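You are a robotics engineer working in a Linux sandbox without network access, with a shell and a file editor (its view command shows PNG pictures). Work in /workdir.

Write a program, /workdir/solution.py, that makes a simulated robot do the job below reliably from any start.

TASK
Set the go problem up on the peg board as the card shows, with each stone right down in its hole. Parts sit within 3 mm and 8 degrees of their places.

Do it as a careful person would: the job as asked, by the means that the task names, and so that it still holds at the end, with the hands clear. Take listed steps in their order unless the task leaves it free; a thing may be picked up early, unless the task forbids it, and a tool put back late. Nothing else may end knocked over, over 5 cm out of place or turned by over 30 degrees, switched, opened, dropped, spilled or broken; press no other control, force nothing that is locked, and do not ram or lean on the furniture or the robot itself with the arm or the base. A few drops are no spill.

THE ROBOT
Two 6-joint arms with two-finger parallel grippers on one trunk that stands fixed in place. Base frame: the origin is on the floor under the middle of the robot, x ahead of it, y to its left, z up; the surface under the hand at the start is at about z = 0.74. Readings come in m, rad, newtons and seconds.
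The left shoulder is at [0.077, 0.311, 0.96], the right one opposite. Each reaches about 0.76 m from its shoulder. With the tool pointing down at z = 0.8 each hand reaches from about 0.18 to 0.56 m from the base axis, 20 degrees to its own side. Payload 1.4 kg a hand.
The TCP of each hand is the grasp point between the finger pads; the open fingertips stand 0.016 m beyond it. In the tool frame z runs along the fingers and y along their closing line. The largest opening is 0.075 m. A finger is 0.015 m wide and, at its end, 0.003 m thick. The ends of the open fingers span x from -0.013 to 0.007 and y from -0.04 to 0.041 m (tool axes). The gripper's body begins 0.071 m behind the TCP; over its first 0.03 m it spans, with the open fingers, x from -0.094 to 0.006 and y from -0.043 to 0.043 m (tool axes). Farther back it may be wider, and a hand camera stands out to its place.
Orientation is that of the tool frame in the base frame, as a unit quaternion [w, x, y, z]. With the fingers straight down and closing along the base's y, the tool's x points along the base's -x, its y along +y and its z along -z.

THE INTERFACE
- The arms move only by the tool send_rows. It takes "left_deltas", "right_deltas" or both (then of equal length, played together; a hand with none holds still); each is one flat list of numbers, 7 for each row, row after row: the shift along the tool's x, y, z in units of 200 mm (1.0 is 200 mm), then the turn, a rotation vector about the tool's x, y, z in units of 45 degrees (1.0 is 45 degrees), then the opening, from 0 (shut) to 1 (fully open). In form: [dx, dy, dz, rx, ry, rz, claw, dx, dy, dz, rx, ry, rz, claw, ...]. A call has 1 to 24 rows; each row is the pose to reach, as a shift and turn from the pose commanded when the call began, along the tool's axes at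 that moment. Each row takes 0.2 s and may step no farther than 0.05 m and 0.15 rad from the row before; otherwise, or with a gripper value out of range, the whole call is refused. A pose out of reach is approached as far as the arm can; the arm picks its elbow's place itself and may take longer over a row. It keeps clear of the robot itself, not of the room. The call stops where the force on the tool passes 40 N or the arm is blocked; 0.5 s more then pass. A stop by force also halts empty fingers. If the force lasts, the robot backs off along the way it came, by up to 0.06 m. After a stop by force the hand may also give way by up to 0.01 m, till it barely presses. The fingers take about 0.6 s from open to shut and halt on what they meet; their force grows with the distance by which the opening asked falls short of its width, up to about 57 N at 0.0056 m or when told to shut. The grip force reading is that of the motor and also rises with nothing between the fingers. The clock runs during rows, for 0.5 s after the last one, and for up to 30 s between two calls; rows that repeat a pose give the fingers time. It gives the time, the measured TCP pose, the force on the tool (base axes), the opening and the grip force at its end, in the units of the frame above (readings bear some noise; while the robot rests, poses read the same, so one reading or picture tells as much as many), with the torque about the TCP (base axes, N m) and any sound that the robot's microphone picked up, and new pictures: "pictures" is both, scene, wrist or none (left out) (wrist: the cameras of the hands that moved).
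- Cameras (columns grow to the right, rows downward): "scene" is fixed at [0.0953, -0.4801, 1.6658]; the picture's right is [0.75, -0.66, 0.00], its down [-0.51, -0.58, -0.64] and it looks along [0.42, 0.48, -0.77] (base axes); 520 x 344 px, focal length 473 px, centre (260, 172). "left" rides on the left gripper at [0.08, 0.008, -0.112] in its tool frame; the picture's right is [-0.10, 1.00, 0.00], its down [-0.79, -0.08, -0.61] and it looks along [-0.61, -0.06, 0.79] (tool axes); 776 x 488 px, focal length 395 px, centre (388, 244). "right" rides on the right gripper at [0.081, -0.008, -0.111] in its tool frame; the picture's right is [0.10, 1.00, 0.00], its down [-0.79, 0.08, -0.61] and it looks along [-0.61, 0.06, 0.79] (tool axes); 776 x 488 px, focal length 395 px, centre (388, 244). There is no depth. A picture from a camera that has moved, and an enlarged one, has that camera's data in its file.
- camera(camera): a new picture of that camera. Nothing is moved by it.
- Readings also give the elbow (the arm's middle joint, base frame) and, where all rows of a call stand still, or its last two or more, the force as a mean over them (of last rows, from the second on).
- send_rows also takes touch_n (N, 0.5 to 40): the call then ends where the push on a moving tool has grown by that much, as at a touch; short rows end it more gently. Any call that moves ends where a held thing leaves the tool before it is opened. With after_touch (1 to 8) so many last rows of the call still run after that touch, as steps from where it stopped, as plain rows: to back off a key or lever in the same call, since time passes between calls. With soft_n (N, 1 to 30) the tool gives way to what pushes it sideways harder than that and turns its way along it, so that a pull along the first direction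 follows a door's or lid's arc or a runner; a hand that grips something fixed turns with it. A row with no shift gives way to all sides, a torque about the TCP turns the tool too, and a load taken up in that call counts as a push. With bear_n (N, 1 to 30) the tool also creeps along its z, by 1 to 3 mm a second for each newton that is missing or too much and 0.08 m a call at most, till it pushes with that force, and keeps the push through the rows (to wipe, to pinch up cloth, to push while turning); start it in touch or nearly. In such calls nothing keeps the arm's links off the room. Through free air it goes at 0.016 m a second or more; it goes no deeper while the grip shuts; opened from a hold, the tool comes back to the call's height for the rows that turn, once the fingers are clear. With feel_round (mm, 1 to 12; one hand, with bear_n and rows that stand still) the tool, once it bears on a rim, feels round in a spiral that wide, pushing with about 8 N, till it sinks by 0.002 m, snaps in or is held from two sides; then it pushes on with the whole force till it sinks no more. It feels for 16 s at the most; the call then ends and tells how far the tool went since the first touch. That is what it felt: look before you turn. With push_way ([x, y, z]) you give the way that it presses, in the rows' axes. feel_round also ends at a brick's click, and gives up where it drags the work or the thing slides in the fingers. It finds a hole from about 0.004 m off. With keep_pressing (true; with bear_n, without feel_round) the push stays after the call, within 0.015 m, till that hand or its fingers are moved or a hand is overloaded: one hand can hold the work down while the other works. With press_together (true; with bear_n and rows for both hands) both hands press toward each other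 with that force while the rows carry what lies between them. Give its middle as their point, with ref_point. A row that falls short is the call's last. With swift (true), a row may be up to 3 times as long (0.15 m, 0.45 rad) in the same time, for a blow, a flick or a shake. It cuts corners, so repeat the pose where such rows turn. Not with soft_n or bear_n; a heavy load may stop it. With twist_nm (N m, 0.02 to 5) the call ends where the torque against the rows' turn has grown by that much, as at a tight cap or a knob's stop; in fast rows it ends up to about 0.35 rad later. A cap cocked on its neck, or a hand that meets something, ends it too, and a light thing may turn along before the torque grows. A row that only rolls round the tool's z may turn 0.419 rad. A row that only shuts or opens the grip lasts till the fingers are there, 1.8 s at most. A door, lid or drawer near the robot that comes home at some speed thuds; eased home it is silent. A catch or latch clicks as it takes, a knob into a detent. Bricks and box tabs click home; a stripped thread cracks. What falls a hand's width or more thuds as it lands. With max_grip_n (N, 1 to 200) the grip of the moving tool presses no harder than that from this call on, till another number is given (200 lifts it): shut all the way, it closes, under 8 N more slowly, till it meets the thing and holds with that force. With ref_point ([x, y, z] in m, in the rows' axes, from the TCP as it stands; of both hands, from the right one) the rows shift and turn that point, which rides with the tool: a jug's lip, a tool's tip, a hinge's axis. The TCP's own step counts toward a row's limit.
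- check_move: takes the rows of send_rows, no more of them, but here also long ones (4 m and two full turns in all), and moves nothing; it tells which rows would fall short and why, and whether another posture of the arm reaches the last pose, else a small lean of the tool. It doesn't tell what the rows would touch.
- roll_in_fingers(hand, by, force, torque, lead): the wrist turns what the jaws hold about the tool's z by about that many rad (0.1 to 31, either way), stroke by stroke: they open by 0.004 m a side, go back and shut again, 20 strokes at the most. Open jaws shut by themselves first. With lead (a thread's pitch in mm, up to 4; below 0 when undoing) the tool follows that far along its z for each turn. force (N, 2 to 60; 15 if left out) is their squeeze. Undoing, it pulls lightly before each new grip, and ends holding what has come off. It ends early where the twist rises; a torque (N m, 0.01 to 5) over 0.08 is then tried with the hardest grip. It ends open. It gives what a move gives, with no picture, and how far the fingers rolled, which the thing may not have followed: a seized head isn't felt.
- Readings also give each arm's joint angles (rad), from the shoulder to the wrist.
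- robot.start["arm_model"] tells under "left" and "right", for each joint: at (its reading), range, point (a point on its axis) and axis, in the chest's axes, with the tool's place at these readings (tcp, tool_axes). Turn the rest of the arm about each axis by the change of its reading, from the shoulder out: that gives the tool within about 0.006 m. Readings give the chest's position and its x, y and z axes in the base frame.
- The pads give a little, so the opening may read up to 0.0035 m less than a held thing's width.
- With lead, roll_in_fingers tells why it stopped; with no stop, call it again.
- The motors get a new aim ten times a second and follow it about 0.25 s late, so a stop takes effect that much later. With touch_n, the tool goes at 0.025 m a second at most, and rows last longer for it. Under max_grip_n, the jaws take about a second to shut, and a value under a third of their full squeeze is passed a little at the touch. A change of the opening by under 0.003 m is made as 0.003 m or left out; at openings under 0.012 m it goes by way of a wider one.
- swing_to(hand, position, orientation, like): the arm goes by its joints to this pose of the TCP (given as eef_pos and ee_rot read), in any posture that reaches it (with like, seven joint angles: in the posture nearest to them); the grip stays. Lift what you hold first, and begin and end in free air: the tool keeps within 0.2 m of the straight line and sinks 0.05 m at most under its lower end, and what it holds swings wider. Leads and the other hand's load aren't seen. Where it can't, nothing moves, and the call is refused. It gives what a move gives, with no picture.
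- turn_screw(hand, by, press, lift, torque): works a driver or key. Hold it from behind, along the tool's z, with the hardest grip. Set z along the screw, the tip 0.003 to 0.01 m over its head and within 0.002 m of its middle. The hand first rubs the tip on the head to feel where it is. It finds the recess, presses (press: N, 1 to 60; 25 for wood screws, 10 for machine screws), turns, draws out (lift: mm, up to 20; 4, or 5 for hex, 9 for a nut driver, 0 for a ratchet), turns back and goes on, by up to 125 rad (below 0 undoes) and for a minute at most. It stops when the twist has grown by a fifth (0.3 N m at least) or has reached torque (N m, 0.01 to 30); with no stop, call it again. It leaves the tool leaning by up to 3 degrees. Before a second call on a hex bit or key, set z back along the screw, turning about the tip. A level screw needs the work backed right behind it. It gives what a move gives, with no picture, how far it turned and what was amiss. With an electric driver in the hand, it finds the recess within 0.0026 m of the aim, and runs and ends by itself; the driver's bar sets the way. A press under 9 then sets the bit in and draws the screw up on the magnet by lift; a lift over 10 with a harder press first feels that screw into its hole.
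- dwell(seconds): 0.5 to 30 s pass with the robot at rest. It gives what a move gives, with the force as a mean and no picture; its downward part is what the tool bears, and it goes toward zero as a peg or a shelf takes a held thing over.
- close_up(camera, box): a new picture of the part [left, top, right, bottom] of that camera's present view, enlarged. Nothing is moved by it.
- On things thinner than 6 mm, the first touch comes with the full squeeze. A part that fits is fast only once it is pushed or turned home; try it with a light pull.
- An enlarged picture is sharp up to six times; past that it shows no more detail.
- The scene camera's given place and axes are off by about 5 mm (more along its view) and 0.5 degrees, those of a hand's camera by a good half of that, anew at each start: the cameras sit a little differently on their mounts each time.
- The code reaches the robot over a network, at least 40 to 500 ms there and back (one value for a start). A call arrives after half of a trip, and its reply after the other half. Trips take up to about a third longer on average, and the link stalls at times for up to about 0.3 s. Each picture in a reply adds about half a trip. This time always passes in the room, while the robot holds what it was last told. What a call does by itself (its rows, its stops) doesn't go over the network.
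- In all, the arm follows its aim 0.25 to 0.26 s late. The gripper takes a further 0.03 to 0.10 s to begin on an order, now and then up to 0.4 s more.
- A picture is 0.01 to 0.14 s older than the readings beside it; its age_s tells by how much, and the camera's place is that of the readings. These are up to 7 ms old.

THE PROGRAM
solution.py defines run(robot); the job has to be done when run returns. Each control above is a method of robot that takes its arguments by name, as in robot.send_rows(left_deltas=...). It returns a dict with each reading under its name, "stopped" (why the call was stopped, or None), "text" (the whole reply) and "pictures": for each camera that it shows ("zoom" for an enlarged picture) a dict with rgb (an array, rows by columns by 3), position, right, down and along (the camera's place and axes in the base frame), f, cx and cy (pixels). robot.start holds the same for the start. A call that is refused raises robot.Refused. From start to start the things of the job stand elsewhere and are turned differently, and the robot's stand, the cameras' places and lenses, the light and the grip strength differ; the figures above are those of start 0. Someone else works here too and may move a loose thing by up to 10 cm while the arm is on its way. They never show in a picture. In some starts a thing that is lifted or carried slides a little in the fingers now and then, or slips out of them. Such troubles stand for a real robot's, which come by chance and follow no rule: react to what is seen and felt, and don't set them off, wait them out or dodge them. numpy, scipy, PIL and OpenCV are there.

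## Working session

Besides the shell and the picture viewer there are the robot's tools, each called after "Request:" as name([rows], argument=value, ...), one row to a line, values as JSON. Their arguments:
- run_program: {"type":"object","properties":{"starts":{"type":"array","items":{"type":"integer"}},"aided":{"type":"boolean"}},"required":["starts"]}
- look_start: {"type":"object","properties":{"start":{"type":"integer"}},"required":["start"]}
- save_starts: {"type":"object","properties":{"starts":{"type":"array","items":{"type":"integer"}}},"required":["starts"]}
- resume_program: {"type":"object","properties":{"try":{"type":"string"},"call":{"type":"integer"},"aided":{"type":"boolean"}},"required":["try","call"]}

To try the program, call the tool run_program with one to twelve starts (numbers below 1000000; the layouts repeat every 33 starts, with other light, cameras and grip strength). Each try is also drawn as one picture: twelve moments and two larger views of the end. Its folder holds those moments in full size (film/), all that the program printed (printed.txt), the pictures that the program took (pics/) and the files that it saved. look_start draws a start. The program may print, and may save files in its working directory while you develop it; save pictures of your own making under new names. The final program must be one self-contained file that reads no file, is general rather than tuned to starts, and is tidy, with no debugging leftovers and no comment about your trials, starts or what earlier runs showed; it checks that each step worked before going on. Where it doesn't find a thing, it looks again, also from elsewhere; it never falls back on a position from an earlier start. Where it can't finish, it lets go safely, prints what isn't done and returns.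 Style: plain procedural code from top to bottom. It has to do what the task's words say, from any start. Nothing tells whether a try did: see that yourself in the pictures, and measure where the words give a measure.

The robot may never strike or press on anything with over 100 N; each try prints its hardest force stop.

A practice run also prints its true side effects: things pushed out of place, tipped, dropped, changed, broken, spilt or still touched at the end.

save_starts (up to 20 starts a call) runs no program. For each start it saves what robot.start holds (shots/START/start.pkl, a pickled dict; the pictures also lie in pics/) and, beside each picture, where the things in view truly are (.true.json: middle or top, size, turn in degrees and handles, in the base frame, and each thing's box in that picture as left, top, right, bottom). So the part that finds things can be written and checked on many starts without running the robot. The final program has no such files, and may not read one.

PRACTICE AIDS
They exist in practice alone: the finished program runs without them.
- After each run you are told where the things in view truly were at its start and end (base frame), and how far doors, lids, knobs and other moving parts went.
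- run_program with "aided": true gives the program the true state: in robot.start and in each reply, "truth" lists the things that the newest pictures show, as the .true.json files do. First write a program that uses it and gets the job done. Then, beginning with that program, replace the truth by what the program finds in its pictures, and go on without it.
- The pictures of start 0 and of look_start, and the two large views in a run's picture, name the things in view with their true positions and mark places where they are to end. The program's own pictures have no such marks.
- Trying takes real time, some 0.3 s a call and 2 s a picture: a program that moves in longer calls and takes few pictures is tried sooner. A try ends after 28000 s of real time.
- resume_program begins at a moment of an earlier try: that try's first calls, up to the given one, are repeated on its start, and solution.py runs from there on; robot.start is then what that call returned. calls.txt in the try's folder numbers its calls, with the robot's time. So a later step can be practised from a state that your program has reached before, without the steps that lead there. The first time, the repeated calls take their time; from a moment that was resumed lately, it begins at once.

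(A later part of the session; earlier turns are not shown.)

```bash
cd /workdir; cat dev/p4.py
```

```text
# ----------------------------------------------------------------------------------------- keeping clear

def gripper_points():
    """Points on the shut gripper's surface in the tool frame, and which way each moves as it opens."""
    points = []
    for z in np.r_[16, 14.8, np.arange(12, -9, -3), np.arange(-12, -58, -7.5)] * MM:
        back, front, inner, outer = (np.interp(-z, -FINGER[:, 0], FINGER[:, k]) for k in range(1, 5))
        points.append(grid(np.linspace(back, front, 6), [-outer, -inner - 1e-6, inner + 1e-6, outer], [z]))
    fingers = np.concatenate(points)
    rest = np.r_[grid(np.linspace(-94, 6, 7), np.linspace(-56, 56, 7), [-57, -100]) * MM,
                 [0.085, 0, -0.12] + 0.03 * all_axes(30), WRIST + 0.05 * all_axes(20)]
    return np.r_[fingers, rest], np.r_[np.sign(fingers) * [0, 0.5, 0], 0 * rest]


def clearances(poses, gaps, but=None):
    """For tool poses, how far the gripper stays from the table, from each box and from each stone."""
    shut, opens = gripper_points()
    points = poses[0][:, None] + (shut + np.reshape(gaps, (-1, 1, 1)) * opens) @ poses[1].transpose(0, 2, 1)
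    distances = [points[..., 2] - TABLE_Z]
    for pose, box in solids():
        beyond = np.abs(local(pose, points) - box.mean(0)) - np.ptp(box, axis=0) / 2
        distances.append(np.linalg.norm(np.maximum(beyond, 0), axis=-1) + np.minimum(beyond.max(-1), 0))
    for stone in WORLD["stones"]:
        if stone is not but and np.linalg.norm(poses[0] - stone["pose"][0], axis=1).min() < 0.17:
            for along, radius in [(0, 9.8)] if stone["seated"] else [(0, 9.8), (-9, 3.5), (-13.5, 3.2)]:
                off = points - placed(stone["pose"], along * MM * UP)
                distances.append(np.sqrt(off[..., 0] ** 2 + off[..., 1] ** 2 + np.maximum(off[..., 2], 0) ** 2) - radius * MM)
    doubt = 0.04 * np.maximum(np.linalg.norm(shut - FINGER[0, 0] * UP, axis=1) - 0.015, 0)
    return np.array([(distance - doubt).min(1) for distance in distances])


def reach_costs(arm, poses):
    """What it costs the arm to take up tool poses and to rise from them; infinite out of its reach."""
    above = poses[0] + np.maximum(CARRY_Z + 0.03 - poses[0][:, 2:], 0) * UP, poses[1]
    room = np.minimum(joint_room(arm, motor_joints(arm, poses)), joint_room(arm, motor_joints(arm, above)))
    return np.where(room > 0.06, 3 * np.maximum(0.4 - room, 0) ** 2, np.inf)


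def best_pose(arm, poses, costs, gaps, but=None):
    """The least cost among the tool poses that the arm reaches and that keep clear, and that pose's number."""
    costs, gaps = costs + reach_costs(arm, poses), np.broadcast_to(gaps, len(poses[0]))
    order, best = np.argsort(costs), (np.inf, None)
    for first in range(0, len(order), 40):
        part = order[first:first + 40]
        part = part[costs[part] < best[0] - 0.03]
        if not len(part):
            break
        room = clearances((poses[0][part], poses[1][part]), gaps[part], but)
        total = costs[part] + np.where(room.min(0) > 0, (np.maximum(1 - room / (4 * MM), 0) ** 3).sum(0), np.inf)
        if total.min() < best[0]:
            best = total.min(), part[total.argmin()]
    return best


def height_over_things(arm, q):
    """How far the lowest point of the gripper, or of the stone in it, is over the height for travelling."""
    points = gripper_points()[0]
    if arm["held"]:
        points = np.r_[points, placed(arm["held"]["pose"], np.r_[9.8 * MM * all_axes(20), [-PEG_TIP * UP]])]
    p, R = true_pose(arm, q)
    return (p[..., 2:] + R[..., 2, :] @ points.T).min(-1) - CARRY_Z


def straight(arm, q, shift):
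    """Waypoints that shift the tool along a straight line."""
    p, R = true_pose(arm, q)
    parts = np.linspace(0, 1, int(np.linalg.norm(shift) / (8 * MM)) + 2)[1:, None]
    return list(np.clip(motor_joints(arm, (p + parts * shift, R)), JOINT_MIN, JOINT_MAX))


def rise(arm, q):
    return straight(arm, q, max(-height_over_things(arm, q), 0) * UP)


def travel(arm, goal, opening=None):
    """Goes up, over everything on the table and down to the joint angles, arriving from the usual side."""
    up, down = rise(arm, arm["aim"]), rise(arm, goal - RUN_UP)[::-1]
    for via in ([], [np.r_[(up[-1][0] + goal[0]) / 2, PARKED[1:]]]):
        corners = [up[-1], *via, down[0]]
        path = np.concatenate([np.linspace(a, b, int(np.abs(b - a).max() / 0.1) + 2)[1:] for a, b in zip(corners, corners[1:])])
        for _ in range(3):
            reach = np.linalg.norm((true_pose(arm, path)[0] - arm["base"])[:, :2], axis=1)
            path[:, 1] -= np.maximum(-height_over_things(arm, path), 0) / reach
        if len(path) < 3 or clearances(true_pose(arm, path[:-1]), arm["opening"]).min() > 3 * MM:
            break
    if height_over_things(arm, arm["aim"]) < -2 * MM:
        move(arm, up, 0.012)
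    send(arm, path_rows(arm, path, 0.045) + path_rows(dict(arm, aim=path[-1]), down[1:] + [goal - RUN_UP] * 2 + [goal] * 2, 0.012), opening)


def come_down(arm, goal, height):
    """Goes to so high over nearby joint angles, arriving from the usual side, and straight down to them."""
    way = straight(arm, goal, height * UP)[::-1] + [goal]
    rows = path_rows(arm, [way[0] - RUN_UP] * 2 + way[:1], 0.008) + path_rows(dict(arm, aim=way[0]), way[1:], 0.005)
    send(arm, rows + rows[-1:])


def sink(arm, depth):
    """Lowers the aim by the depth. Returns by how much the hand fell short of that."""
    before = hand_pose(arm)[0][2]
    move(arm, straight(arm, arm["aim"], -depth * UP), 0.002)
    log('sink %.1f short %.1f'%(depth/MM,(hand_pose(arm)[0][2]-before+depth)/MM),'F',arm['force'])  # DEV
    return hand_pose(arm)[0][2] - (before - depth)


def park(arm):
    if np.abs(arm["aim"] - PARKED * [arm["side"], 1, 1, 1, 1, 1]).max() > 0.01:
        travel(arm, PARKED * [arm["side"], 1, 1, 1, 1, 1])


def use(arm):
    """Gets the other arm out of this one's way."""
    for other in ARMS.values():
        if other is not arm:
            park(other)
    return arm


# -------------------------------------------------------------------------------------------- viewpoints

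def viewpoints(arm, point, distances):
    """Tool poses that show the point above the fingertips, and their lines of sight."""
    heading, slant, distance = grid(np.arange(0, 360, 15) * DEG, np.arange(-20, 46, 8) * DEG, distances).T
    R = tool_turn(heading, slant)
    sight = R @ arm["mount"][1] @ unit(np.array([0, -0.27, 1]))
    poses = point - distance[:, None] * sight - R @ arm["mount"][0], R
    high = height_over_things(arm, motor_joints(arm, poses)) > -8 * MM
    return (poses[0][high], R[high]), sight[high]


def view_of(arm, point, distances, costs):
    """Looks at the point from the reachable viewpoint of least costs(lines of sight). Returns None if there is none."""
    poses, sights = viewpoints(arm, point, distances)
    detour = 0.05 * np.abs(motor_joints(arm, poses) - arm["aim"]).max(1)
    k = best_pose(arm, poses, costs(sights) + detour, IDLE_OPENING)[1]
    if k is None:
        return None
    travel(use(arm), motor_joints(arm, (poses[0][k], poses[1][k])), IDLE_OPENING)
    return look(arm)


def look_over(arm, place, heading, slant, opening=None):
    """Looks with the tool at the place, or as near to it as the arm gets."""
    pose = np.array(place), tool_turn(heading * DEG * arm["side"], slant * DEG)
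    while joint_room(arm, motor_joints(arm, pose)) < 0.1 and np.linalg.norm((arm["base"] - pose[0])[:2]) > 0.25:
        pose[0][:2] += 0.01 * unit((arm["base"] - pose[0])[:2])
    travel(use(arm), motor_joints(arm, pose), opening)
    return look(arm)


def locate_board(arm):
    """Looks where the board stands now, till two views agree."""
    found = []
    for x, y, z, heading, slant in OVERVIEWS:
        seen = look_over(arm, WORLD["board"][0] + [x, y * arm["side"], z], heading, slant).get("board")
        if seen is None:
            continue
        for other in found:
            if not apart(seen, other, seen[0]):
                board = (seen[0] + other[0]) / 2, (seen[1] + other[1]) / 2
                corners = placed(board, local(WORLD["board"], hole_place((0, 0)))) - hole_place((0, 0)), board[0] - WORLD["board"][0]
                log('board off',np.array(corners).ravel()/MM)  # DEV
                if np.linalg.norm(np.array(corners)[:, :2], axis=1).max() > 5 * MM:
                    move_board(board)
                return
        found.append(seen)
    raise Trouble("the board was not found")


def nearer_arms(point):
    return sorted(ARMS.values(), key=lambda arm: np.linalg.norm(arm["base"] - point))


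def new_stone(colour, pose):
    """A stone at rest: in a hole if it is seen there, else on what lies under it."""
    mouth, hole = nearest_hole(pose[0])
    if tilt_of(pose) < 8 * DEG and np.linalg.norm((pose[0] - mouth)[:2]) < 6 * MM and pose[0][2] < mouth[2] + SEATED + 3 * MM:
        return {"colour": colour, "pose": (mouth + SEATED * UP, np.eye(3)), "seated": True, "hole": hole, "checked": False}
    height = level(pose[0][None])[0] + resting_height(tilt_of(pose))
    if abs(pose[0][2] - height) < 5 * MM and (height < BOARD_Z or tilt_of(pose) > 30 * DEG):
        pose = np.r_[pose[0][:2], height], pose[1]
    return {"colour": colour, "pose": pose, "seated": False, "hole": None, "checked": False}


def inspect(place):
    """Looks closely at the place from three sides. Returns the stone that is there, or None."""
    arm, views = nearer_arms(place)[0], []
    around = place + 6 * MM * all_axes(12) * [1, 1, 0.5]

    def costs(sights):
        hidden = 1 - np.mean([unblocked(point - 0.2 * sights, np.tile(point, (len(sights), 1))) for point in around], axis=0)
        alike = [sights @ unit(place - view["pose"][0]) for view in views] or [-sights[:, 2]]
        return 3 * hidden + 2 * (np.max(alike, axis=0) if views else -alike[0]) + 4 * np.maximum(sights[:, 2] + 0.68, 0)

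    for _ in range(3):
        view = view_of(arm, place, [0.19, 0.22, 0.27], costs)
        if view is None:
            return None
        views.append(close_up(arm, view, place, 0.09))
    pose, match = resting_stone(views, place)
    colour = colour_of(views, pose[0])
    log('inspect',place,'->',colour,pose[0],'tilt %.0f match %.2f'%(tilt_of(pose)/DEG,match),LAST[0])  # DEV
    return new_stone(colour, pose) if match > 0.26 and colour else None


def seated_stone(views, place):
    """The stone that sits in the hole at this place, if the wide views show it clearly so; else None."""
    pose = nearest_hole(place)[0] + SEATED * UP, np.eye(3)
    if np.linalg.norm((pose[0] - place)[:2]) > 7 * MM:
        return None
    views = [view for view in views if in_sight(view, pose[0] + 10 * MM * all_axes(12) * [1, 1, 0.3]).all()]
    views = sorted(views, key=lambda view: np.linalg.norm(view["pose"][0] - pose[0]))[:3]
    matches = []
    for view in views:
        found = fit_stone(view, (slide_outline(view, pose, 3 * MM)[1], pose[1]), 0.3 * MM, 0.01 * DEG, MM)
        matches.append(np.divide(*stone_match(view, found)))
    colour = colour_of(views, pose[0])
    return new_stone(colour, pose) if colour and np.mean(matches) > 0.38 else None


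def lacking():
    """Whether fewer stones of a colour are known than the problem has."""
    known, wanted = [stone["colour"] for stone in WORLD["stones"]], list(WORLD["wanted"].values())
    return any(known.count(colour) < wanted.count(colour) for colour in wanted)


def look_round(widely):
    """Views of the whole work place, from other sides each time; widely takes in all of the table within reach."""
    targets = WORLD["board"][0] + grid([-0.09, 0.07], [-0.31, -0.18, -0.06, 0.06, 0.18, 0.31], [0])
    if widely:
        targets = np.r_[targets, grid([0.27], np.arange(-0.45, 0.5, 0.15), [TABLE_Z]), grid([0.4, 0.55], [-0.5, 0.5], [TABLE_Z]),
                        grid([0.68], [-0.4, -0.2, 0.2, 0.4], [TABLE_Z])]
    lean = about(2, 2.4 * WORLD["surveys"]) @ [0.25 * (WORLD["surveys"] > 0), 0, -1]
    WORLD["surveys"] += 1

    def order(target):
        return nearer_arms(target)[0]["side"], round(target[0] * 10), target[1] * (-1) ** round(target[0] * 10)

    views = [view_of(nearer_arms(target)[0], target, [0.27, 0.3], lambda sights: -sights @ lean) for target in sorted(targets, key=order)]
    return [view for view in views if view]


def survey(effort):
    """Looks the table over and notes the board, the racks and the stones afresh. More effort looks farther and at fainter hints."""
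    locate_board(ARMS["right"])
    views = look_round(effort > 0)
    WORLD["racks"] = find_racks(views)
    hints = stone_places(views)
    doubtful = [place for place, score in hints if score > (0.47, 0.47, 0.41, 0.36)[min(effort, 3)]][:30]
    before, WORLD["stones"] = WORLD["stones"], []
    for stone in before:
        if any(np.linalg.norm((stone["pose"][0] - place)[:2]) < 6 * MM and score > 0.4 for place, score in hints):
            note(stone)
        else:
            doubtful.append(stone["pose"][0])
    for place in doubtful:
        if not is_known(place):
            note(seated_stone(views, place))
    log('survey',effort,'racks',[r[0] for r in WORLD['racks']],'known',len(WORLD['stones']),'open',[p[:2] for p in doubtful if not is_known(p)])  # DEV
    for place in doubtful:
        on_board = np.abs(local(WORLD["board"], place)[:2]).max() < BOARD_BOXES[0][1, 0]
        if not is_known(place) and (on_board or lacking()):
            note(inspect(place))


def is_known(place):
    return any(np.linalg.norm((stone["pose"][0] - place)[:2]) < 11 * MM for stone in WORLD["stones"])


def forget(stone):
    WORLD["stones"] = [other for other in WORLD["stones"] if other is not stone]


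def note(stone):
    """Adds a stone to the known ones, in the place of any that was thought to be there."""
    if stone:
        WORLD["stones"] = [known for known in WORLD["stones"] if np.linalg.norm(known["pose"][0] - stone["pose"][0]) > 11 * MM] + [stone]


# ---------------------------------------------------------------------------------------------- planning

def lean_in_hand(held):
    """The slant that the tool has when the stone in it is upright, and how askew the stone is between the fingers."""
    axis = held[1][:, 2]
    return np.arctan2(-axis[0], -axis[2]), abs(np.arcsin(axis[1]))


def hold_point(lean):
    """Where the stone's middle should be in the tool frame: deep enough, yet so that the fingertips clear the board."""
    x = 1.5 * MM * np.clip(lean / (20 * DEG), -1, 1)
    depth = (SEATED - 1.3 * MM - (5.6 * MM - np.abs(x)) * np.abs(np.sin(lean))) / np.maximum(np.cos(lean), 0.1)
    upright = np.abs(lean) < 43 * DEG
    return np.stack([x * upright, 0 * x, FINGER[0, 0] - np.where(upright, depth, 5 * MM)], -1)


def holding(stones, held):
    """The tool poses that put the held stone at these poses."""
    R = stones[1] @ held[1].T
    return stones[0] - R @ held[0], R


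def holes_in_view(arm, poses):
    """How many free holes the hand's camera sees well from a little above these tool poses."""
    mouths = all_holes()[0][:81]
    mouths = mouths[cKDTree([stone["pose"][0] for stone in WORLD["stones"]] + [np.zeros(3)]).query(mouths)[0] > 15 * MM]
    eyes = poses[0] + 15 * MM * UP + poses[1] @ arm["mount"][0]
    seen = (mouths - eyes[:, None]) @ poses[1] @ arm["mount"][1]
    pixels = project(dict(arm["lens"], pose=(np.zeros(3), np.eye(3))), seen)
    return ((sample(arm["free"], pixels) > 0.9) & (np.linalg.norm(seen, axis=-1) < 0.26)).sum(1)


def plan_setting(arm, held, hole, but=None, variety=0.0):
    """The cost of setting a stone, held so, in the hole, and the stone's pose and the opening to let it go with."""
    spin, gaps, short = grid(np.arange(0, 360, 7.5) * DEG, [26 * MM, 22 * MM], [0, 2.5 * MM, 5 * MM]).T
    stones = hole_place(hole) + (SEATED + short[:, None]) * UP, WORLD["board"][1] @ about(2, spin)
    poses = holding(stones, held)
    costs = 0.1 * np.maximum(20 - holes_in_view(arm, poses), 0) + 0.15 * (gaps < 25 * MM) + short / (3 * MM)
    cost, k = best_pose(arm, poses, costs + variety * np.repeat(RANDOM.random(48), 6), gaps, but)
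    return (cost, None, None) if k is None else (cost, (stones[0][k], stones[1][k]), gaps[k])


def spare_holes():
    """Free holes that the problem leaves empty, those first that both arms reach best."""
    used = np.array([hole_place(hole) for hole in WORLD["wanted"]] + [stone["pose"][0] for stone in WORLD["stones"]])
    mouths, holes = all_holes()
    room = cKDTree(used).query(mouths[:81])[0]
    far = np.max([np.linalg.norm((mouths[:81] - arm["base"])[:, :2], axis=1) for arm in ARMS.values()], axis=0)
    return [holes[k] for k in np.argsort(far + 0.04 * (room < 35 * MM)) if room[k] > 27 * MM]


def free_spots():
    """Places to lay a stone on, on the table and between the board's holes, well away from everything else."""
    table = grid(np.arange(0.28, 0.56, 0.04), np.arange(-0.48, 0.5, 0.04), [TABLE_Z])
    edge = np.min([(np.abs(local(pose, table) - box.mean(0)) - np.ptp(box, axis=0) / 2)[:, :2].max(1) for pose, box in solids()], axis=0)
    spots = np.r_[table[edge > 0.045], placed(WORLD["board"], grid(np.arange(-3.5, 2), np.arange(-3.5, 4), [0]) * PITCH)]
    stones = [stone["pose"][0] for stone in WORLD["stones"]] + [np.zeros(3)]
    return spots[cKDTree(stones).query(spots)[0] > 0.05]


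def plan_laying(arm, held):
    """A pose to lay the held stone down in: as near upright as can be, and handy for the next grip."""
    azimuth, way, spin = grid(np.arange(0, 360, 15) * DEG, range(3), np.arange(0, 360, 10) * DEG).T
    steady = about(2, azimuth) @ about(1, LAYING_TILTS[way.astype(int)]) @ about(2, spin)
    anyhow = tool_turn(*grid(np.arange(0, 360, 30) * DEG, np.arange(-30, 31, 15) * DEG).T) @ held[1]
    R, costs = np.r_[steady, anyhow], np.r_[np.array([0, 1, 1.2])[way.astype(int)], np.full(len(anyhow), 4)]
    tool = R @ held[1].T
    costs += 0.2 * (np.arccos(np.clip(-tool[:, 2, 2], -1, 1)) / (35 * DEG)) ** 4 + 6 * tool[:, 2, 1] ** 2
    R, costs, spots = R[costs < 4.5], costs[costs < 4.5], free_spots()
    k, spot = grid(range(len(R)), range(len(spots))).astype(int).T
    heights = np.array([resting_height(tilt) for tilt in np.arccos(np.clip(R[:, 2, 2], -1, 1))])
    stones = spots[spot] + heights[k, None] * UP, R[k]
    next_turn = tool_turn(np.arctan2(R[k, 1, 2], R[k, 0, 2]), -33 * DEG)
    again = stones[0] - next_turn @ hold_point(25 * DEG), next_turn
    costs = costs[k] + np.minimum(np.min([reach_costs(each, again) for each in ARMS.values()], axis=0), 2)
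    costs += np.linalg.norm(stones[0] - [0.38, 0.1 * arm["side"], TABLE_Z], axis=1) + 0.05 * RANDOM.random(len(k))
    best = np.inf, None
    for _ in range(12):
        cost, n = best_pose(arm, holding(stones, held), costs, 28 * MM)
        if n is None:
            break
        cramped = clearances((again[0][n:n + 1] + 3 * MM * UP, again[1][n:n + 1]), 32 * MM).min() < 2 * MM
        best = min(best, (cost + 2 * cramped, (stones[0][n], stones[1][n])), key=lambda plan: plan[0])
        if not cramped:
            break
        costs[(spot == spot[n]) & (stones[1][:, :, 2] @ stones[1][n, :, 2] > 0.85)] = np.inf
    if best[1] is None:
        raise Trouble("there is no free place to lay a stone down")
    return best[1]


def plan_pressing(arm, stone):
    """The tool's pose with the edge of the shut fingertips on top of a seated stone."""
    heading, slant = grid(np.arange(0, 360, 15) * DEG, np.arange(10, 41, 10) * DEG).T
    R = tool_turn(heading, slant)
    poses = stone["pose"][0] + HEAD[-1, 1] * UP - R @ [4 * MM, 0, FINGER[0, 0]], R
    k = best_pose(arm, poses, 0.3 * slant + 0.1 * np.maximum(20 - holes_in_view(arm, poses), 0) + 0.1 * RANDOM.random(len(R)), 0.0, stone)[1]
    if k is None:
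        raise Trouble(f"the stone at {hole_name(stone['hole'])} is out of reach")
    return poses[0][k], R[k]


def failures_at(place):
    return sum(np.linalg.norm(failed - place) < 15 * MM for failed in WORLD["failures"])


def plan_grip(arm, stone, hole):
    """The best grip on a stone that is bound for the hole: its cost, the tool's pose in the stone's frame, the opening."""
    pose = stone["pose"]
    leans = np.arange(-177.5, 180, 5) * DEG
    steps = np.select([np.abs(leans) < 93 * DEG, np.abs(leans) < 159 * DEG], [1.6, 2.6], 3.6) + 0.4 * (np.abs(leans) > 126 * DEG)
    if stone["seated"]:
        steps[:] = np.inf
    for k in np.flatnonzero((leans > (0 if stone["seated"] else LEAST_LEAN)) & (leans < 43 * DEG)):
        held = inverse((-tool_turn(0, leans[k]) @ hold_point(leans[k]), tool_turn(0, leans[k])))
        onward = min(plan_setting(arm, held, hole, stone)[0], np.inf if stone["hole"] else 1.6)
        steps[k] = min(steps[k], onward + 0.25 * ((leans[k] - 22 * DEG) / (20 * DEG)) ** 2)
    # Square grips, across the head's straight side.
    spin, k, gaps, higher = grid(np.arange(0, 360, 10) * DEG, range(len(leans)), [26 * MM, 22 * MM], [0, 2 * MM]).T
    k = k.astype(int)
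    R, holds = tool_turn(spin, leans[k]), hold_point(leans[k]) + higher[:, None] * UP
    costs = steps[k] + 0.3 * (gaps < 25 * MM) + np.where(holds[:, 2] > 14.9 * MM, np.inf, 0.3 * (higher > 0))
    # Rough grips from any side, only to move the stone to free table.
    if not stone["seated"]:
        heading, slant, margin, depth = grid(np.arange(0, 360, 10) * DEG, np.arange(-10, 41, 10) * DEG, [7 * MM, 3 * MM], [6 * MM, 3 * MM]).T
        rough = pose[1].T @ tool_turn(heading, slant)
        profile, along = np.r_[HEAD, PEG], rough[:, 2:, 1]
        left, right = ((profile[:, 0] * np.sqrt(1 - along ** 2) + side * profile[:, 1] * along).max(1) for side in (1, -1))
        R, gaps = np.r_[R, rough], np.r_[gaps, left + right + margin]
        holds = np.r_[holds, np.c_[0 * depth, (right - left) / 2, FINGER[0, 0] - depth]]
        costs = np.r_[costs, 4.5 + 0.3 * (margin < 5 * MM) + 0.3 * (depth < 5 * MM)]
    offsets = -np.einsum("nij,nj->ni", R, holds)
    p, tool = placed(pose, offsets), pose[1] @ R
    slant = np.arccos(np.clip(-tool[:, 2, 2], -1, 1))
    costs += np.where((slant < 46 * DEG) & (np.abs(tool[:, 2, 1]) < 0.4), 0.15 * (slant / (35 * DEG)) ** 4 + 3 * tool[:, 2, 1] ** 2, np.inf)
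    for height, weight in ((0.04, 2.5), (0, 0.5)):
        eyes = p + height * UP + tool @ arm["mount"][0]
        shown = [unblocked(eyes, np.tile(point, (len(p), 1))) for point in pose[0] + all_axes(8) * [6 * MM, 6 * MM, 3 * MM]]
        costs += weight * (1 - np.mean(shown, axis=0)) ** 2
    variety = (0.05 + failures_at(pose[0])) * np.tile(RANDOM.random(61), len(p))[:len(p)]
    cost, k = best_pose(arm, (p, tool), costs + variety, gaps, stone)
    return (cost, None, None) if k is None else (cost, (offsets[k], R[k]), gaps[k])
```

```bash
cd /workdir; cat dev/p5.py
```

```text
# ------------------------------------------------------------------------------------------ moving stones

def trim_of(arm, view):
    """What has to be added to the model's joint angles for the arm to get there, as seen from this view."""
    return arm["aim"] - motor_joints(arm, tool_in(arm, view))


def along_sight(view, point, z):
    """The shift along the line of sight that takes the point to the height z."""
    return at_height(view, project(view, point), z) - point


def refind(arm, view, stone, expected, slack):
    """The pose of a resting stone as a view has it, found within the slack of where it is expected."""
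    view, eye = close_up(arm, view, expected[0], 0.07), view["pose"][0]
    pose = slide_outline(view, expected, slack)[1], expected[1]
    for reach in (1.5 * MM, 0.5 * MM):
        pose = fit_stone(view, pose, 4 * MM, 0.01 * DEG if stone["seated"] else 3 * DEG, reach)
    fit, size = stone_match(view, pose)
    centre = eye + (pose[0] - eye) * NEARER[stone["colour"]]
    log('refind',stone['colour'],'match %.2f size %.0f'%(fit/max(size,1),size),'off',(centre-expected[0])/MM,'dz %.1f'%((centre[2]-stone['pose'][0][2])/MM),'axis %.1f'%(np.arccos(min(1,pose[1][:,2]@expected[1][:,2]))/DEG),'B' if view['exact'] else '-',LAST[0])  # DEV
    if fit < 0.2 * max(size, 45) or pose[1][:, 2] @ expected[1][:, 2] < np.cos(12 * DEG) or abs(centre[2] - stone["pose"][0][2]) > 9 * MM:
        raise Trouble(f"a {stone['colour']} stone is not where it was")
    return centre + along_sight(view, centre, stone["pose"][0][2]) * (1 if view["exact"] and stone["seated"] else 0.3), expected[1]


def see_held(arm):
    """Looks at the stone in the fingers and updates its pose in the tool frame. Returns the view."""
    if arm["gap"] < 11 * MM:
        raise Trouble("a stone has left the fingers")
    held, view = arm["held"], look(arm)
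    tool, eye = tool_in(arm, view), view["pose"][0]
    expected = compose(tool, held["pose"])
    view = close_up(arm, view, expected[0] - 4 * MM * expected[1][:, 2], 0.055)
    best = -np.inf, 0, None
    for axes in ([expected[1][:, 2]], all_axes(260)):
        guesses = [(*slide_outline(view, with_axis(expected[0], axis), 7 * MM), axis) for axis in axes]
        for _, centre, axis in sorted(guesses, key=lambda guess: -guess[0])[:5]:
            pose = centre, turn(np.cross(expected[1][:, 2], axis)) @ expected[1] if len(axes) == 1 else with_axis(centre, axis)[1]
            for reach in (2 * MM, 0.8 * MM, 0.4 * MM):
                pose = fit_stone(view, pose, 4 * MM, 8 * DEG, reach)
            best = max(best, (*stone_match(view, pose), pose), key=lambda result: result[0])
        if best[0] > 0.42 * max(best[1], 60):
            break
    fit, size, pose = best
    centre = eye + (pose[0] - eye) * NEARER[held["colour"]] + held["depth"] * unit(pose[0] - eye)
    new = compose(inverse(tool), (centre, pose[1]))
    log('held',held['colour'],'match %.2f size %.0f'%(fit/max(size,1),size),'at',new[0]/MM,'lean',np.array(lean_in_hand(new))/DEG,'gap %.1f'%(arm['gap']/MM),'full' if len(axes)>1 else '',LAST[0])  # DEV
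    held["seen"] = fit > 0.22 * max(size, 45) and np.linalg.norm(new[0] - 12 * MM * UP) < 15 * MM
    if held["seen"]:
        held["pose"] = new
    return view


def pick(arm, stone, grip, gap):
    """Takes hold of the stone with the tool at the pose grip in the stone's frame, and lifts it."""
    travel(use(arm), rise(arm, motor_joints(arm, compose(stone["pose"], grip)))[-1], gap)
    view = look(arm)
    in_tool = compose(inverse(tool_in(arm, view)), refind(arm, view, stone, stone["pose"], 12 * MM))
    trim = 0.0
    for attempt in range(5):
        pose = compose(hand_pose(arm), in_tool)
        trim += 0.6 * (arm["aim"] - reached(arm) - trim)
        goal = motor_joints(arm, compose(pose, grip)) + trim
        if attempt:
            move(arm, rise(arm, arm["aim"]), 0.012)
        come_down(arm, goal, -height_over_things(arm, goal))
        view, in_tool = look(arm), compose(inverse(hand_pose(arm)), pose)
        tool = tool_in(arm, view)
        if stone_match(view, compose(tool, in_tool))[1] > 35:
            in_tool = compose(inverse(tool), refind(arm, view, stone, compose(tool, in_tool), 6 * MM))
        miss = compose(in_tool, grip)[0]
        log('grip miss',miss/MM,'z %.1f'%(tool[1][2]@miss/MM),'lag',(hand_pose(arm)[0]-true_pose(arm,arm['aim'])[0])/MM)  # DEV
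        if np.all(np.abs([*miss, tool[1][2] @ miss]) < np.array([2, 1.5, 2.5, 1.3]) * MM * (1 + 0.2 * attempt)):
            break
    else:
        raise Trouble("the fingers did not get to the stone")
    send(arm, [arm["aim"]] * 4, 0.008)
    forget(stone)
    if not 11 * MM < arm["gap"] < 27 * MM:
        raise Trouble("the fingers shut on nothing")
    arm["held"] = {"colour": stone["colour"], "pose": (in_tool[0] * [1, 0, 1], in_tool[1]), "depth": 0.0}
    log('shut gap %.1f'%(arm['gap']/MM),'expect',in_tool[0]/MM,np.array(lean_in_hand(in_tool))/DEG)  # DEV
    move(arm, rise(arm, arm["aim"]), 0.005)
    see_held(arm)


def let_go(arm, gap):
    """Opens the fingers and rises clear of the stone."""
    arm["held"] = None
    send(arm, [arm["aim"]] * 3, gap)
    move(arm, rise(arm, arm["aim"]), 0.008)


def joints_for(arm, centre, R):
    """The model's joint angles that hold the stone at this pose."""
    return motor_joints(arm, holding((centre, R), arm["held"]["pose"]))


def turned_to(R, axis):
    """A stone's orientation, turned the shortest way to have this axis."""
    return turn(np.cross(R[:, 2], axis)) @ R


def has_slid(held, before):
    return np.abs(placed(held["pose"], -PEG_TIP * UP) - placed(before, -PEG_TIP * UP)).max() > 2 * MM


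def hover_over(arm, hole):
    """Brings the held stone's peg just over the hole. Returns the last view and the plan, or None where that fails."""
    held = arm["held"]
    for attempt in range(4):
        planned, over, trim = held["pose"], hole_place(hole) + (PEG_TIP + 4 * MM) * UP, None
        _, seat, gap = plan_setting(arm, planned, hole, variety=0.02 + 0.3 * attempt)
        if seat is None:
            return None
        travel(arm, joints_for(arm, over + 10 * MM * UP, seat[1]))
        for correction in range(6):
            view = see_held(arm)
            if not view["exact"] or not held["seen"] or has_slid(held, planned):
                break
            now = compose(tool_in(arm, view), held["pose"])
            miss = placed(now, -PEG_TIP * UP) - hole_place(hole)
            log('hover miss',miss/MM,'tilt %.1f'%(tilt_of(now)/DEG),'trim',trim_of(arm,view)/DEG)  # DEV
            if np.linalg.norm(miss[:2]) < (0.7 + 0.15 * correction) * MM and tilt_of(now) < 3 * DEG and miss[2] < 7.5 * MM:
                return view, seat, gap
            trim = trim_of(arm, view) if trim is None else trim + 0.6 * (trim_of(arm, view) - trim)
            come_down(arm, joints_for(arm, over, turned_to(now[1], UP)) + trim, 8 * MM)
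        if not view["exact"]:
            log('NOT EXACT')  # DEV
            locate_board(arm)
    return None


def sits_down(arm, stone):
    """Whether the stone is seen right down in its hole."""
    view = look(arm)
    for slope in (0.75, 0.65):
        if not view["exact"] or stone_match(view, stone["pose"])[1] < 45:
            view = view_of(arm, stone["pose"][0], [0.2, 0.24], lambda sights: np.abs(sights[:, 2] + slope)) or view
    if not view["exact"]:
        raise Trouble(f"the stone at {hole_name(stone['hole'])} could not be checked")
    off = refind(arm, view, stone, stone["pose"], 8 * MM)[0] - stone["pose"][0]
    log('seat off',off/MM,'%.1f'%(np.linalg.norm(off)/MM))  # DEV
    return np.linalg.norm(off) < 1.3 * MM


def press_home(arm, stone):
    """Pushes a stone down in its hole with the shut fingertips."""
    pose = plan_pressing(arm, stone)
    log('PRESS',hole_name(stone['hole']))  # DEV
    travel(use(arm), motor_joints(arm, (pose[0] + 20 * MM * UP, pose[1])), 0.0)
    come_down(arm, motor_joints(arm, (pose[0] + 10 * MM * UP, pose[1])) + trim_of(arm, look(arm)), 8 * MM)
    sink(arm, 14 * MM)
    move(arm, rise(arm, arm["aim"]), 0.008)
    send(arm, [arm["aim"]] * 3, 26 * MM)


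def check_seat(arm, stone):
    """Makes sure that the stone sits right down in its hole."""
    for _ in range(2):
        if not sits_down(arm, stone):
            press_home(arm, stone)
        else:
            break
    else:
        if not sits_down(arm, stone):
            raise Trouble(f"the stone at {hole_name(stone['hole'])} is not right down")
    stone["checked"] = True


def set_in(arm, hole):
    """Sets the held stone in the hole. Returns whether it has left the fingers."""
    held = arm["held"]
    for _ in range(4):
        ready = hover_over(arm, hole)
        if ready is None:
            return False
        view, seat, gap = ready
        height = placed(compose(tool_in(arm, view), held["pose"]), -PEG_TIP * UP)[2] - BOARD_Z
        short = sink(arm, height + 7 * MM)
        if short < 3 * MM:
            sink(arm, short + PEG_TIP - 7 * MM - (seat[0][2] - BOARD_Z) + 2 * MM)
            let_go(arm, gap)
            stone = new_stone(held["colour"], (hole_place(hole) + SEATED * UP, np.eye(3)))
            note(stone)
            check_seat(arm, stone)
            return True
        # A peg that stands on the board tells how far from the camera it truly is.
        view = see_held(arm)
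        tip = placed(compose(tool_in(arm, view), held["pose"]), -PEG_TIP * UP)
        error = along_sight(view, tip, BOARD_Z) @ unit(tip - view["pose"][0])
        if view["exact"] and abs(error) < 3 * MM:
            held["depth"] += 0.7 * error
        log('MISSED hole',(tip-hole_place(hole))/MM,'depth %.1f'%(held['depth']/MM))  # DEV
    return False


def lay_down(arm):
    """Lays the held stone on a free place, and looks how it has come to lie."""
    held = arm["held"]
    for _ in range(3):
        planned = held["pose"]
        centre, R = plan_laying(arm, planned)
        log('lay at',centre,'tilt %.0f'%(tilt_of((centre,R))/DEG))  # DEV
        travel(arm, joints_for(arm, centre + 20 * MM * UP, R))
        view = see_held(arm)
        if not has_slid(held, planned):
            break
    R = turned_to(tool_in(arm, view)[1] @ held["pose"][1], R[:, 2])
    come_down(arm, joints_for(arm, centre + 5 * MM * UP, R) + trim_of(arm, view), 8 * MM)
    # It topples if it is let go in the air, so the hand goes on till it bears on it, and eases off again.
    short = sink(arm, 7 * MM)
    for _ in range(3):
        if short < 1.8 * MM:
            short += sink(arm, 2.5 * MM)
    sink(arm, -max(short, 0))
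    let_go(arm, arm["gap"] + 10 * MM)
    stone = inspect(centre)
    if stone is None:
        raise Trouble("a stone that was laid down is not there")
    note(stone)


def put_away(arm, hole):
    """Brings the held stone a step nearer to the hole: into it, into a spare hole, or down for another grip."""
    for place in [hole] + spare_holes()[:3]:
        lean, askew = lean_in_hand(arm["held"]["pose"])
        if LEAST_LEAN - 8 * DEG < lean < 48 * DEG and askew < 20 * DEG and set_in(arm, place):
            return
    lay_down(arm)


# ------------------------------------------------------------------------------------------------ the job

def sight_board(arm, place, heading, slant):
    """Looks at the board from about this pose and fits the arms anew. Returns the worst misfit."""
    tips = arm["fingertips"] is None and len(arm["sightings"]) >= 3
    view = look_over(arm, place, heading, slant, FULL_OPENING if tips else IDLE_OPENING)
    if tips:
        find_fingertips(arm, view)
    if view["on_board"] is None:
        return 0.0
    if WORLD["board"] is None:
        move_board(view["board"])
    balance_colours(arm, view)
    arm["sightings"].append((arm["aim"], arm["read"], view["on_board"]))
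    return fit_arms()


def calibrate(robot):
    """Finds the board and the errors of both arms. It begins anew if the sightings disagree, as when the board is moved."""
    for attempt in range(4):
        WORLD.update(board=None, calibrated=False)
        for name, arm in ARMS.items():
            arm.update({key: value for key, value in new_arm(robot, name).items() if key in CALIBRATED})
        misfit = 0.0
        for arm in ARMS.values():
            for x, y, z in ((0.4, 0.12, 0.9), (0.44, 0.02, 0.88), (0.36, 0.2, 0.9), (0.34, 0, 0.88)):
                if WORLD["board"] is None:
                    sight_board(arm, (x, y * arm["side"], z), -25, 5)
            for x, y, z, heading, slant in CALIBRATION_VIEWS:
                if WORLD["board"] is not None and misfit < 5:
                    misfit = sight_board(arm, WORLD["board"][0] + [x, y * arm["side"], z], heading, slant)
            log(arm['name'],'misfit %.1f'%misfit,len(arm['sightings']),'joint',arm['joint_error']/DEG,'tips',arm['fingertips'] is not None,WORLD['board'] and WORLD['board'][0])  # DEV
        if misfit < 5 and all(len(arm["sightings"]) >= 5 and arm["fingertips"] is not None for arm in ARMS.values()):
            break
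    else:
        raise Trouble("the board was not found")
    WORLD["calibrated"] = True
    for arm in ARMS.values():
        picture = robot.start["pictures"][arm["name"]]
        arm["lens"] = lens_of(picture)
        arm["free"] = free_mask(arm, arm["lens"], picture["rgb"].shape[:2], 30 * MM)


def read_problem():
    """Reads the card from as many sides as it takes to see every point of its diagram."""
    points = {}
    for height, aside, heading, slant in ((0.93, 0.1, 10, 63), (0.95, 0.16, 12, 68), (0.93, 0.02, 15, 66), (0.97, 0.2, 0, 55)):
        for arm in list(ARMS.values())[::-1]:
            place = [min(WORLD["board"][0][0] - 0.13, 0.42), WORLD["board"][0][1] + aside * arm["side"], height]
            q = motor_joints(arm, (np.array(place), tool_turn(heading * DEG * arm["side"], slant * DEG)))
            if joint_room(arm, q) > 0.05:
                travel(use(arm), q, IDLE_OPENING)
                points.update(read_card(arm, look(arm)))
            if len(points) == 81:
                return {hole: colour for hole, colour in sorted(points.items()) if colour}
    raise Trouble("the card could not be read")


def open_holes():
    """The holes of the problem that lack their stone."""
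    set_up = {stone["hole"]: stone["colour"] for stone in WORLD["stones"]}
    return [hole for hole, colour in WORLD["wanted"].items() if set_up.get(hole) != colour]


def next_move():
    """The arm, stone, grip, opening and hole for the next move, or None."""
    spare = [stone for stone in WORLD["stones"] if WORLD["wanted"].get(stone["hole"]) != stone["colour"]]

    def urgency(stone):
        in_rack = stone["seated"] and not stone["hole"]
        return failures_at(stone["pose"][0]), in_rack, not stone["hole"], np.linalg.norm(stone["pose"][0] - WORLD["last_place"])

    for stone in sorted(spare, key=urgency):
        others = [other["pose"][0] for other in WORLD["stones"] if other is not stone] + [np.zeros(3)]
        holes = [hole for hole in open_holes() if WORLD["wanted"][hole] == stone["colour"]
                 and np.linalg.norm(others - hole_place(hole), axis=1).min() > 24 * MM]
        for hole in holes:
            plans = [(*plan_grip(arm, stone, hole), arm) for arm in ARMS.values()
                     if np.linalg.norm((arm["base"] - stone["pose"][0])[:2]) < 0.72]
            cost, grip, gap, arm = min(plans, key=lambda plan: plan[0], default=(np.inf, None, None, None))
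            if cost < np.inf:
                log('PLAN',stone['colour'],stone['pose'][0],'tilt %.0f'%(tilt_of(stone['pose'])/DEG),'->',hole_name(hole),arm['name'],'cost %.2f'%cost,'lean',np.array(lean_in_hand(inverse(grip)))/DEG,'gap %.0f'%(gap/MM))  # DEV
                return arm, stone, grip, gap, hole
            if not stone["hole"]:
                break
    return None


def recover(arm):
    """Puts down or lets go of whatever is in the fingers, and rises."""
    for attempt in range(5):
        try:
            if arm["held"] and arm["gap"] > 11 * MM and attempt < 4:
                lay_down(arm)
            elif arm["opening"] < 11 * MM or height_over_things(arm, arm["aim"]) < -10 * MM:
                let_go(arm, max(arm["gap"] + 5 * MM, arm["opening"], 22 * MM))
            return
        except Trouble as trouble:
            print(trouble)
            log('TROUBLE in recover',trouble)  # DEV


def unchecked():
    """The stones in their holes that have not been seen right down."""
    return [stone for stone in WORLD["stones"] if WORLD["wanted"].get(stone["hole"]) == stone["colour"] and not stone["checked"]]


def set_problem_up():
    """Moves stones till a fresh look over the table finds nothing more to do."""
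    known, fresh, searches, troubles = False, False, 0, 0
    for _ in range(MOST_MOVES):
        log('stones',' '.join(s['colour'][0]+(hole_name(s['hole'])+'?'*(not s['checked']) if s['hole'] else 'R' if s['seated'] else '%.0f'%(tilt_of(s['pose'])/DEG)) for s in WORLD['stones']),'racks',len(WORLD['racks']))  # DEV
        step, stone = next_move() if known else None, None
        doubtful = [each for each in unchecked() if known and failures_at(each["pose"][0]) < 3]
        try:
            if doubtful:
                stone = doubtful[0]
                check_seat(nearer_arms(stone["pose"][0])[0], stone)
            elif step:
                arm, stone, grip, gap, hole = step
                pick(arm, stone, grip, gap)
                put_away(arm, hole)
                fresh, WORLD["last_place"] = False, hand_pose(arm)[0]
            elif fresh and (not open_holes() or searches >= 3):
                return
            else:
                searches += fresh
                survey(searches)
                known = fresh = True
        except Trouble as trouble:
            print(trouble)
            log('TROUBLE',trouble)  # DEV
            if stone:
                WORLD["failures"].append(stone["pose"][0])
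                forget(stone)
            for arm in ARMS.values():
                recover(arm)
            known, fresh, troubles = False, False, troubles + 1
            if troubles == MOST_TROUBLES:
                return


def run(robot):
    WORLD.update(board=None, calibrated=False, card=None, racks=[], stones=[], wanted={}, failures=[], surveys=0,
                 last_place=np.zeros(3))
    ARMS.update({name: new_arm(robot, name) for name in ("left", "right")})
    try:
        calibrate(robot)
        WORLD["wanted"] = read_problem()
        set_problem_up()
    except Trouble as trouble:
        print(trouble)
    for arm in ARMS.values():
        try:
            park(arm)
        except Trouble as trouble:
            print(trouble)
    undone = open_holes() + [stone["hole"] for stone in unchecked()]
    if not WORLD["wanted"]:
        print("not done: no stone is set")
    elif undone:
        print("not done: " + " ".join(map(hole_name, undone)))
    else:
        print("the problem is set up")
```

```bash
cd /workdir; for f in ed.py rec.py hook.py e_why.py e_seated.py e_cover.py stat.sh; do echo "=== $f"; cat dev/$f; done; ls runs | tail -15; ls runs/015_start107
```

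```text
=== ed.py
import glob
def sub(old,new):
    hits=[f for f in sorted(glob.glob('/workdir/dev/p[1-5].py')) if old in open(f).read()]
    assert len(hits)==1 and open(hits[0]).read().count(old)==1,(hits,old[:80])
    s=open(hits[0]).read(); open(hits[0],'w').write(s.replace(old,new))
def fn(name,new):
    """replace a whole top-level function (new='' deletes it)"""
    import re
    hits=[f for f in sorted(glob.glob('/workdir/dev/p[1-5].py')) if '\ndef '+name+'(' in open(f).read()]
    assert len(hits)==1,(name,hits)
    s=open(hits[0]).read(); a=s.index('\ndef '+name+'(')+1; m=re.search(r'\n\n\n(?=\S)',s[a:]); b=a+m.start() if m else len(s.rstrip('\n'))
    s=s[:a]+new.strip('\n')+s[b:] if new else s[:a]+s[b:].lstrip('\n')
    open(hits[0],'w').write(s)
=== rec.py
import pickle,sys,glob,os,time,numpy as np,cv2
for _p in sorted(glob.glob('/workdir/dev/p[1-5].py')): exec(open(_p).read())
np.set_printoptions(precision=3,suppress=True,linewidth=200)
LAST=[None]*4
def log(*a): print(*a)
def load(d):
    d=d if '/' in d else sorted(glob.glob('/workdir/runs/*_start'+d))[-1]; L=[]; f=open(d+'/rec.pkl','rb')
    while True:
        try: L.append(pickle.load(f))
        except Exception: break
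    return d,L
def restore(L,n,robot=None):
    import copy
    W,A=copy.deepcopy(L[n][3][0]); WORLD.clear(); WORLD.update(W); ARMS.clear(); ARMS.update(A)
    for a in ARMS.values():
        a['robot']=robot; a['sightings']=[]
        if 'lens' in a: a['free']=free_mask(a,a['lens'],(488,776),.03)
def picture(d,L,n):
    p=list(L[n][2]['pictures'].values())[0]; return dict(p,rgb=cv2.imread(d+'/'+p['file'])[...,::-1].copy())
class Play:
    def __init__(s,d,L,n): s.d,s.L,s.n=d,L,n
    def camera(s,camera): s.n+=1; assert s.L[s.n-1][0]=='camera'; LAST[0]=picture(s.d,s.L,s.n-1)['file']; return {'pictures':{camera:picture(s.d,s.L,s.n-1)}}
    def close_up(s,camera,box): s.n+=1; assert s.L[s.n-1][0]=='close_up'; LAST[0]=picture(s.d,s.L,s.n-1)['file']; return {'pictures':{'zoom':picture(s.d,s.L,s.n-1)}}
def view_at(d,L,n):
    """arm, wide view, zoom (or None) of camera call n"""
    restore(L,n,Play(d,L,n)); arm=ARMS[L[n][1]['camera']]; v=look(arm); z=None
    if n+1<len(L) and L[n+1][0]=='close_up': z=dict(new_view(arm,picture(d,L,n+1),v['pose']),on_board=v['on_board'])
    return arm,v,z
def tile(ims,cols,out='/workdir/v.png',scale=1):
    ims=[cv2.resize(np.clip(i,0,255).astype(np.uint8),None,fx=scale,fy=scale,interpolation=cv2.INTER_AREA) for i in ims]
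    h=max(i.shape[0] for i in ims); w=max(i.shape[1] for i in ims); M=np.zeros((h*-(-len(ims)//cols),w*cols,3),np.uint8)
    for k,i in enumerate(ims):
        i=i if i.ndim==3 else np.dstack([i]*3); M[k//cols*h:k//cols*h+i.shape[0],k%cols*w:k%cols*w+i.shape[1]]=i
    cv2.imwrite(out,M[...,::-1])
def draw(view,pose=None,text='',gain=1):
    im=np.clip(view['rgb']*gain,0,255).astype(np.uint8).copy()
    if pose is not None:
        P,_,w=stone_outline(view,pose,.7*MM)
        for p in project(view,P[w>0]): cv2.circle(im,(int(p[0]),int(p[1])),2,(255,0,0),-1)
    cv2.putText(im,text,(5,30),0,1,(255,255,0),2); return im
def rows_of(L,n):
    name=[k for k in L[n][1] if k.endswith('deltas')][0][:-7]; a=L[n][3][0][1][name]; D=np.array(L[n][1][name+'_deltas']).reshape(-1,7)
    p0,R0=pose_at(a['base'],a['aim']); return name,joints_at(a['base'],(p0+D[:,:3]@R0.T*.2,R0@turn(D[:,3:6]*45*DEG)))
=== hook.py

import os, pickle, glob, sys, time, traceback, copy
np.set_printoptions(precision=3,suppress=True,linewidth=200)
LAST=[None,None,0.0,0]; LIVE='runs' in os.getcwd(); OUT=open('out.txt','w') if LIVE else sys.stdout
REC=open('rec.pkl','wb') if LIVE else None
def log(*a): print(f'[{LAST[2]:.0f} #{LAST[3]}]',*a,file=OUT,flush=True)
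def _state(): return dict(WORLD),{n:{k:v for k,v in a.items() if k not in('robot','free','sightings')} for n,a in ARMS.items()}
def _strip(rep):
    rep=dict(rep); rep['pictures']={n:dict({k:v for k,v in p.items() if k!='rgb'},file=max(glob.glob('pics/*_'+n+'.png'),key=lambda f:int(os.path.basename(f).split('_')[0]),default=None)) for n,p in rep.get('pictures',{}).items()}; return rep
class Spy:
    def __init__(s,r):
        s.r=r; s.start=r.start; s.Refused=r.Refused
        if REC: pickle.dump(('start',None,r.start,None),REC)
    def __getattr__(s,k):
        f=getattr(s.r,k)
        def g(**kw):
            LAST[3]+=1
            try: rep=f(**kw)
            except s.Refused as e:
                log('REFUSED',k,str(e)[:200])
                if REC: pickle.dump((k,kw,e.args,None),REC)
                raise
            if REC:
                st=_strip(rep); pickle.dump((k,kw,st,(_state(),[f.name for f in traceback.extract_stack()[-8:-1]])),REC); REC.flush()
                for p in st['pictures'].values(): LAST[0]=p['file']
            LAST[1]=rep.get('truth',LAST[1]); LAST[2]=rep.get('time_s',LAST[2]); return rep
        return g
_run=run
def run(robot):
    try: return _run(Spy(robot))
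    except Exception: log(traceback.format_exc()); raise
=== e_why.py
exec(open('/workdir/dev/rec.py').read())
def log(*a): pass
src=open('/workdir/dev/p2.py').read(); a=src.index('def camera_on_board'); b=src.index('def move_board')
code=src[a:b]; parts=code.split('return None')
why=['"spots",len(spots)','"lattice",len(spots),len(index)','"rings",len(index),whole.sum(),visible.sum()','"miss",np.median(misses)']
code=''.join(p+'return print(%s,end=" ")'%w for p,w in zip(parts,why))+parts[-1]
code=code.replace("        if score[known] >","        print('scores',score[known],score[first],score[second],nodes[first]-nodes[known],whole.sum(),end=' ')\n        if score[known] >"); exec(code)
ims=[]
for arg in sys.argv[1:]:
    s,n=arg.split(':'); n=int(n); d,L=load('/workdir/runs/'+s)
    while L[n][0]!='camera': n-=1
    arm,v,z=view_at(d,L,n); print(arg,v['exact'],v.get('board') and (v['board'][0]-WORLD['board'][0])/MM); ims.append(draw(v,None,arg))
tile(ims,2,scale=.8)
=== e_seated.py
exec(open('/workdir/dev/rec.py').read())
def log(*a): pass
for s in sys.argv[1:]:
    d,L=load('/workdir/runs/015_start'+s)
    ns=[n for n in range(1,len(L)) if L[n][0]=='camera' and 'look_round' in L[n][3][1]][:12]
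    views=[view_at(d,L,n)[1] for n in ns]
    WORLD['racks']=find_racks(views); hints=stone_places(views); out=[]
    for place,score in hints[:19]:
        pose = nearest_hole(place)[0] + SEATED * UP, np.eye(3); m=''
        if np.linalg.norm((pose[0] - place)[:2]) < 7 * MM:
            vs = [view for view in views if in_sight(view, pose[0] + 10 * MM * all_axes(12) * [1, 1, 0.3]).all()]
            vs = sorted(vs, key=lambda view: np.linalg.norm(view["pose"][0] - pose[0]))[:3]; ms=[]
            for view in vs:
                found = fit_stone(view, (slide_outline(view, pose, 5 * MM)[1], pose[1]), 0.3 * MM, 0.01 * DEG, MM); ms.append(np.divide(*stone_match(view, found)))
            m='%s[%s]'%(str(colour_of(vs,pose[0]))[0],' '.join('%.2f'%x for x in ms))
        out.append('%.2f(%.0f,%.0f)%s'%(score,place[0]*1000,place[1]*1000,m))
    print(s,' '.join(out),flush=True)
=== e_cover.py
exec(open('/workdir/dev/rec.py').read())
def log(*a): pass
ims=[]
for s in sys.argv[1:]:
    d,L=load('/workdir/runs/015_start'+s)
    ns=[n for n in range(1,len(L)) if L[n][0]=='camera' and 'look_round' in L[n][3][1]][:12]
    views=[view_at(d,L,n)[1] for n in ns]; WORLD['racks']=find_racks(views)
    xs, ys = np.arange(0.18, 0.78, 2 * MM), np.arange(-0.62, 0.62, 2 * MM); places=grid(xs,ys,[0]); places[:,2]=level(places)+.01
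    W=np.zeros(len(places))
    for view in views:
        toward = view["pose"][0] - places
        q = np.clip(toward[:, 2] / (toward ** 2).sum(1) - 1.6, 0, 2)
        er=dict(view,free=cv2.erode(view['free'],np.ones((45,45)),borderValue=0))
        W+=q*in_sight(er,places)
    im=np.dstack([np.clip(W*60,0,255)]*3).reshape(len(xs),len(ys),3); im[...,0]+=60*(level(places)>TABLE_Z).reshape(len(xs),len(ys))
    ims.append(im[::-1,::-1])
tile(ims,2)
d,L=load('/workdir/runs/015_start101')
for n in (458,455):
    while L[n][0]!='camera': n-=1
    restore(L,n); arm=ARMS[L[n][1]['camera']]; view=new_view(arm,picture(d,L,n),compose(hand_pose(arm),arm['mount']))
    spots=dark_spots(view); numbers,index=largest_lattice(spots,np.array([0,25,-25])*DEG)
    nodes, spots = np.c_[numbers * PITCH, np.zeros(len(index))], np.c_[spots[index], np.full(len(index), BOARD_Z)]
    seen,m = fit_camera(dict(view, pose=(view["pose"][0] - (spots - nodes).mean(0), view["pose"][1])), nodes, project(view, spots))
    print(n,'miss',m.round(1)); c,w=ring_centres(seen,nodes); print(np.c_[numbers,(c-nodes)[:,:2]/MM,w].round(1).T)
=== stat.sh
#!/bin/sh
# usage: stat.sh 015
cd /workdir/runs
for d in $1_*; do f=$d/out.txt; [ -s $f ] || continue
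echo "$d plans $(grep -c PLAN $f) grips $(grep -c 'grip miss' $f) hovers $(grep -c 'hover miss' $f) missed $(grep -c MISSED $f) press $(grep -c PRESS $f) lays $(grep -c 'lay at' $f) surveys $(grep -c '] survey' $f) inspects $(grep -c '] inspect' $f) notexact $(grep -c 'NOT EXACT' $f) troubles $(grep -c TROUBLE $f) seat $(grep 'seat off' $f | awk '{print $NF}' | sort -n | tail -2 | tr '\n' ' ')"
grep -h 'TROUBLE\|REFUSED\|Error' $f | cut -c1-130
done
013_start84
013_start86
014_start77
015_start101
015_start104
015_start106
015_start107
015_start109
015_start110
015_start111
015_start112
015_start113
015_start117
015_start119
015_start99
calls.txt
film
film.png
out.txt
pics
printed.txt
rec.pkl
solution.py
```

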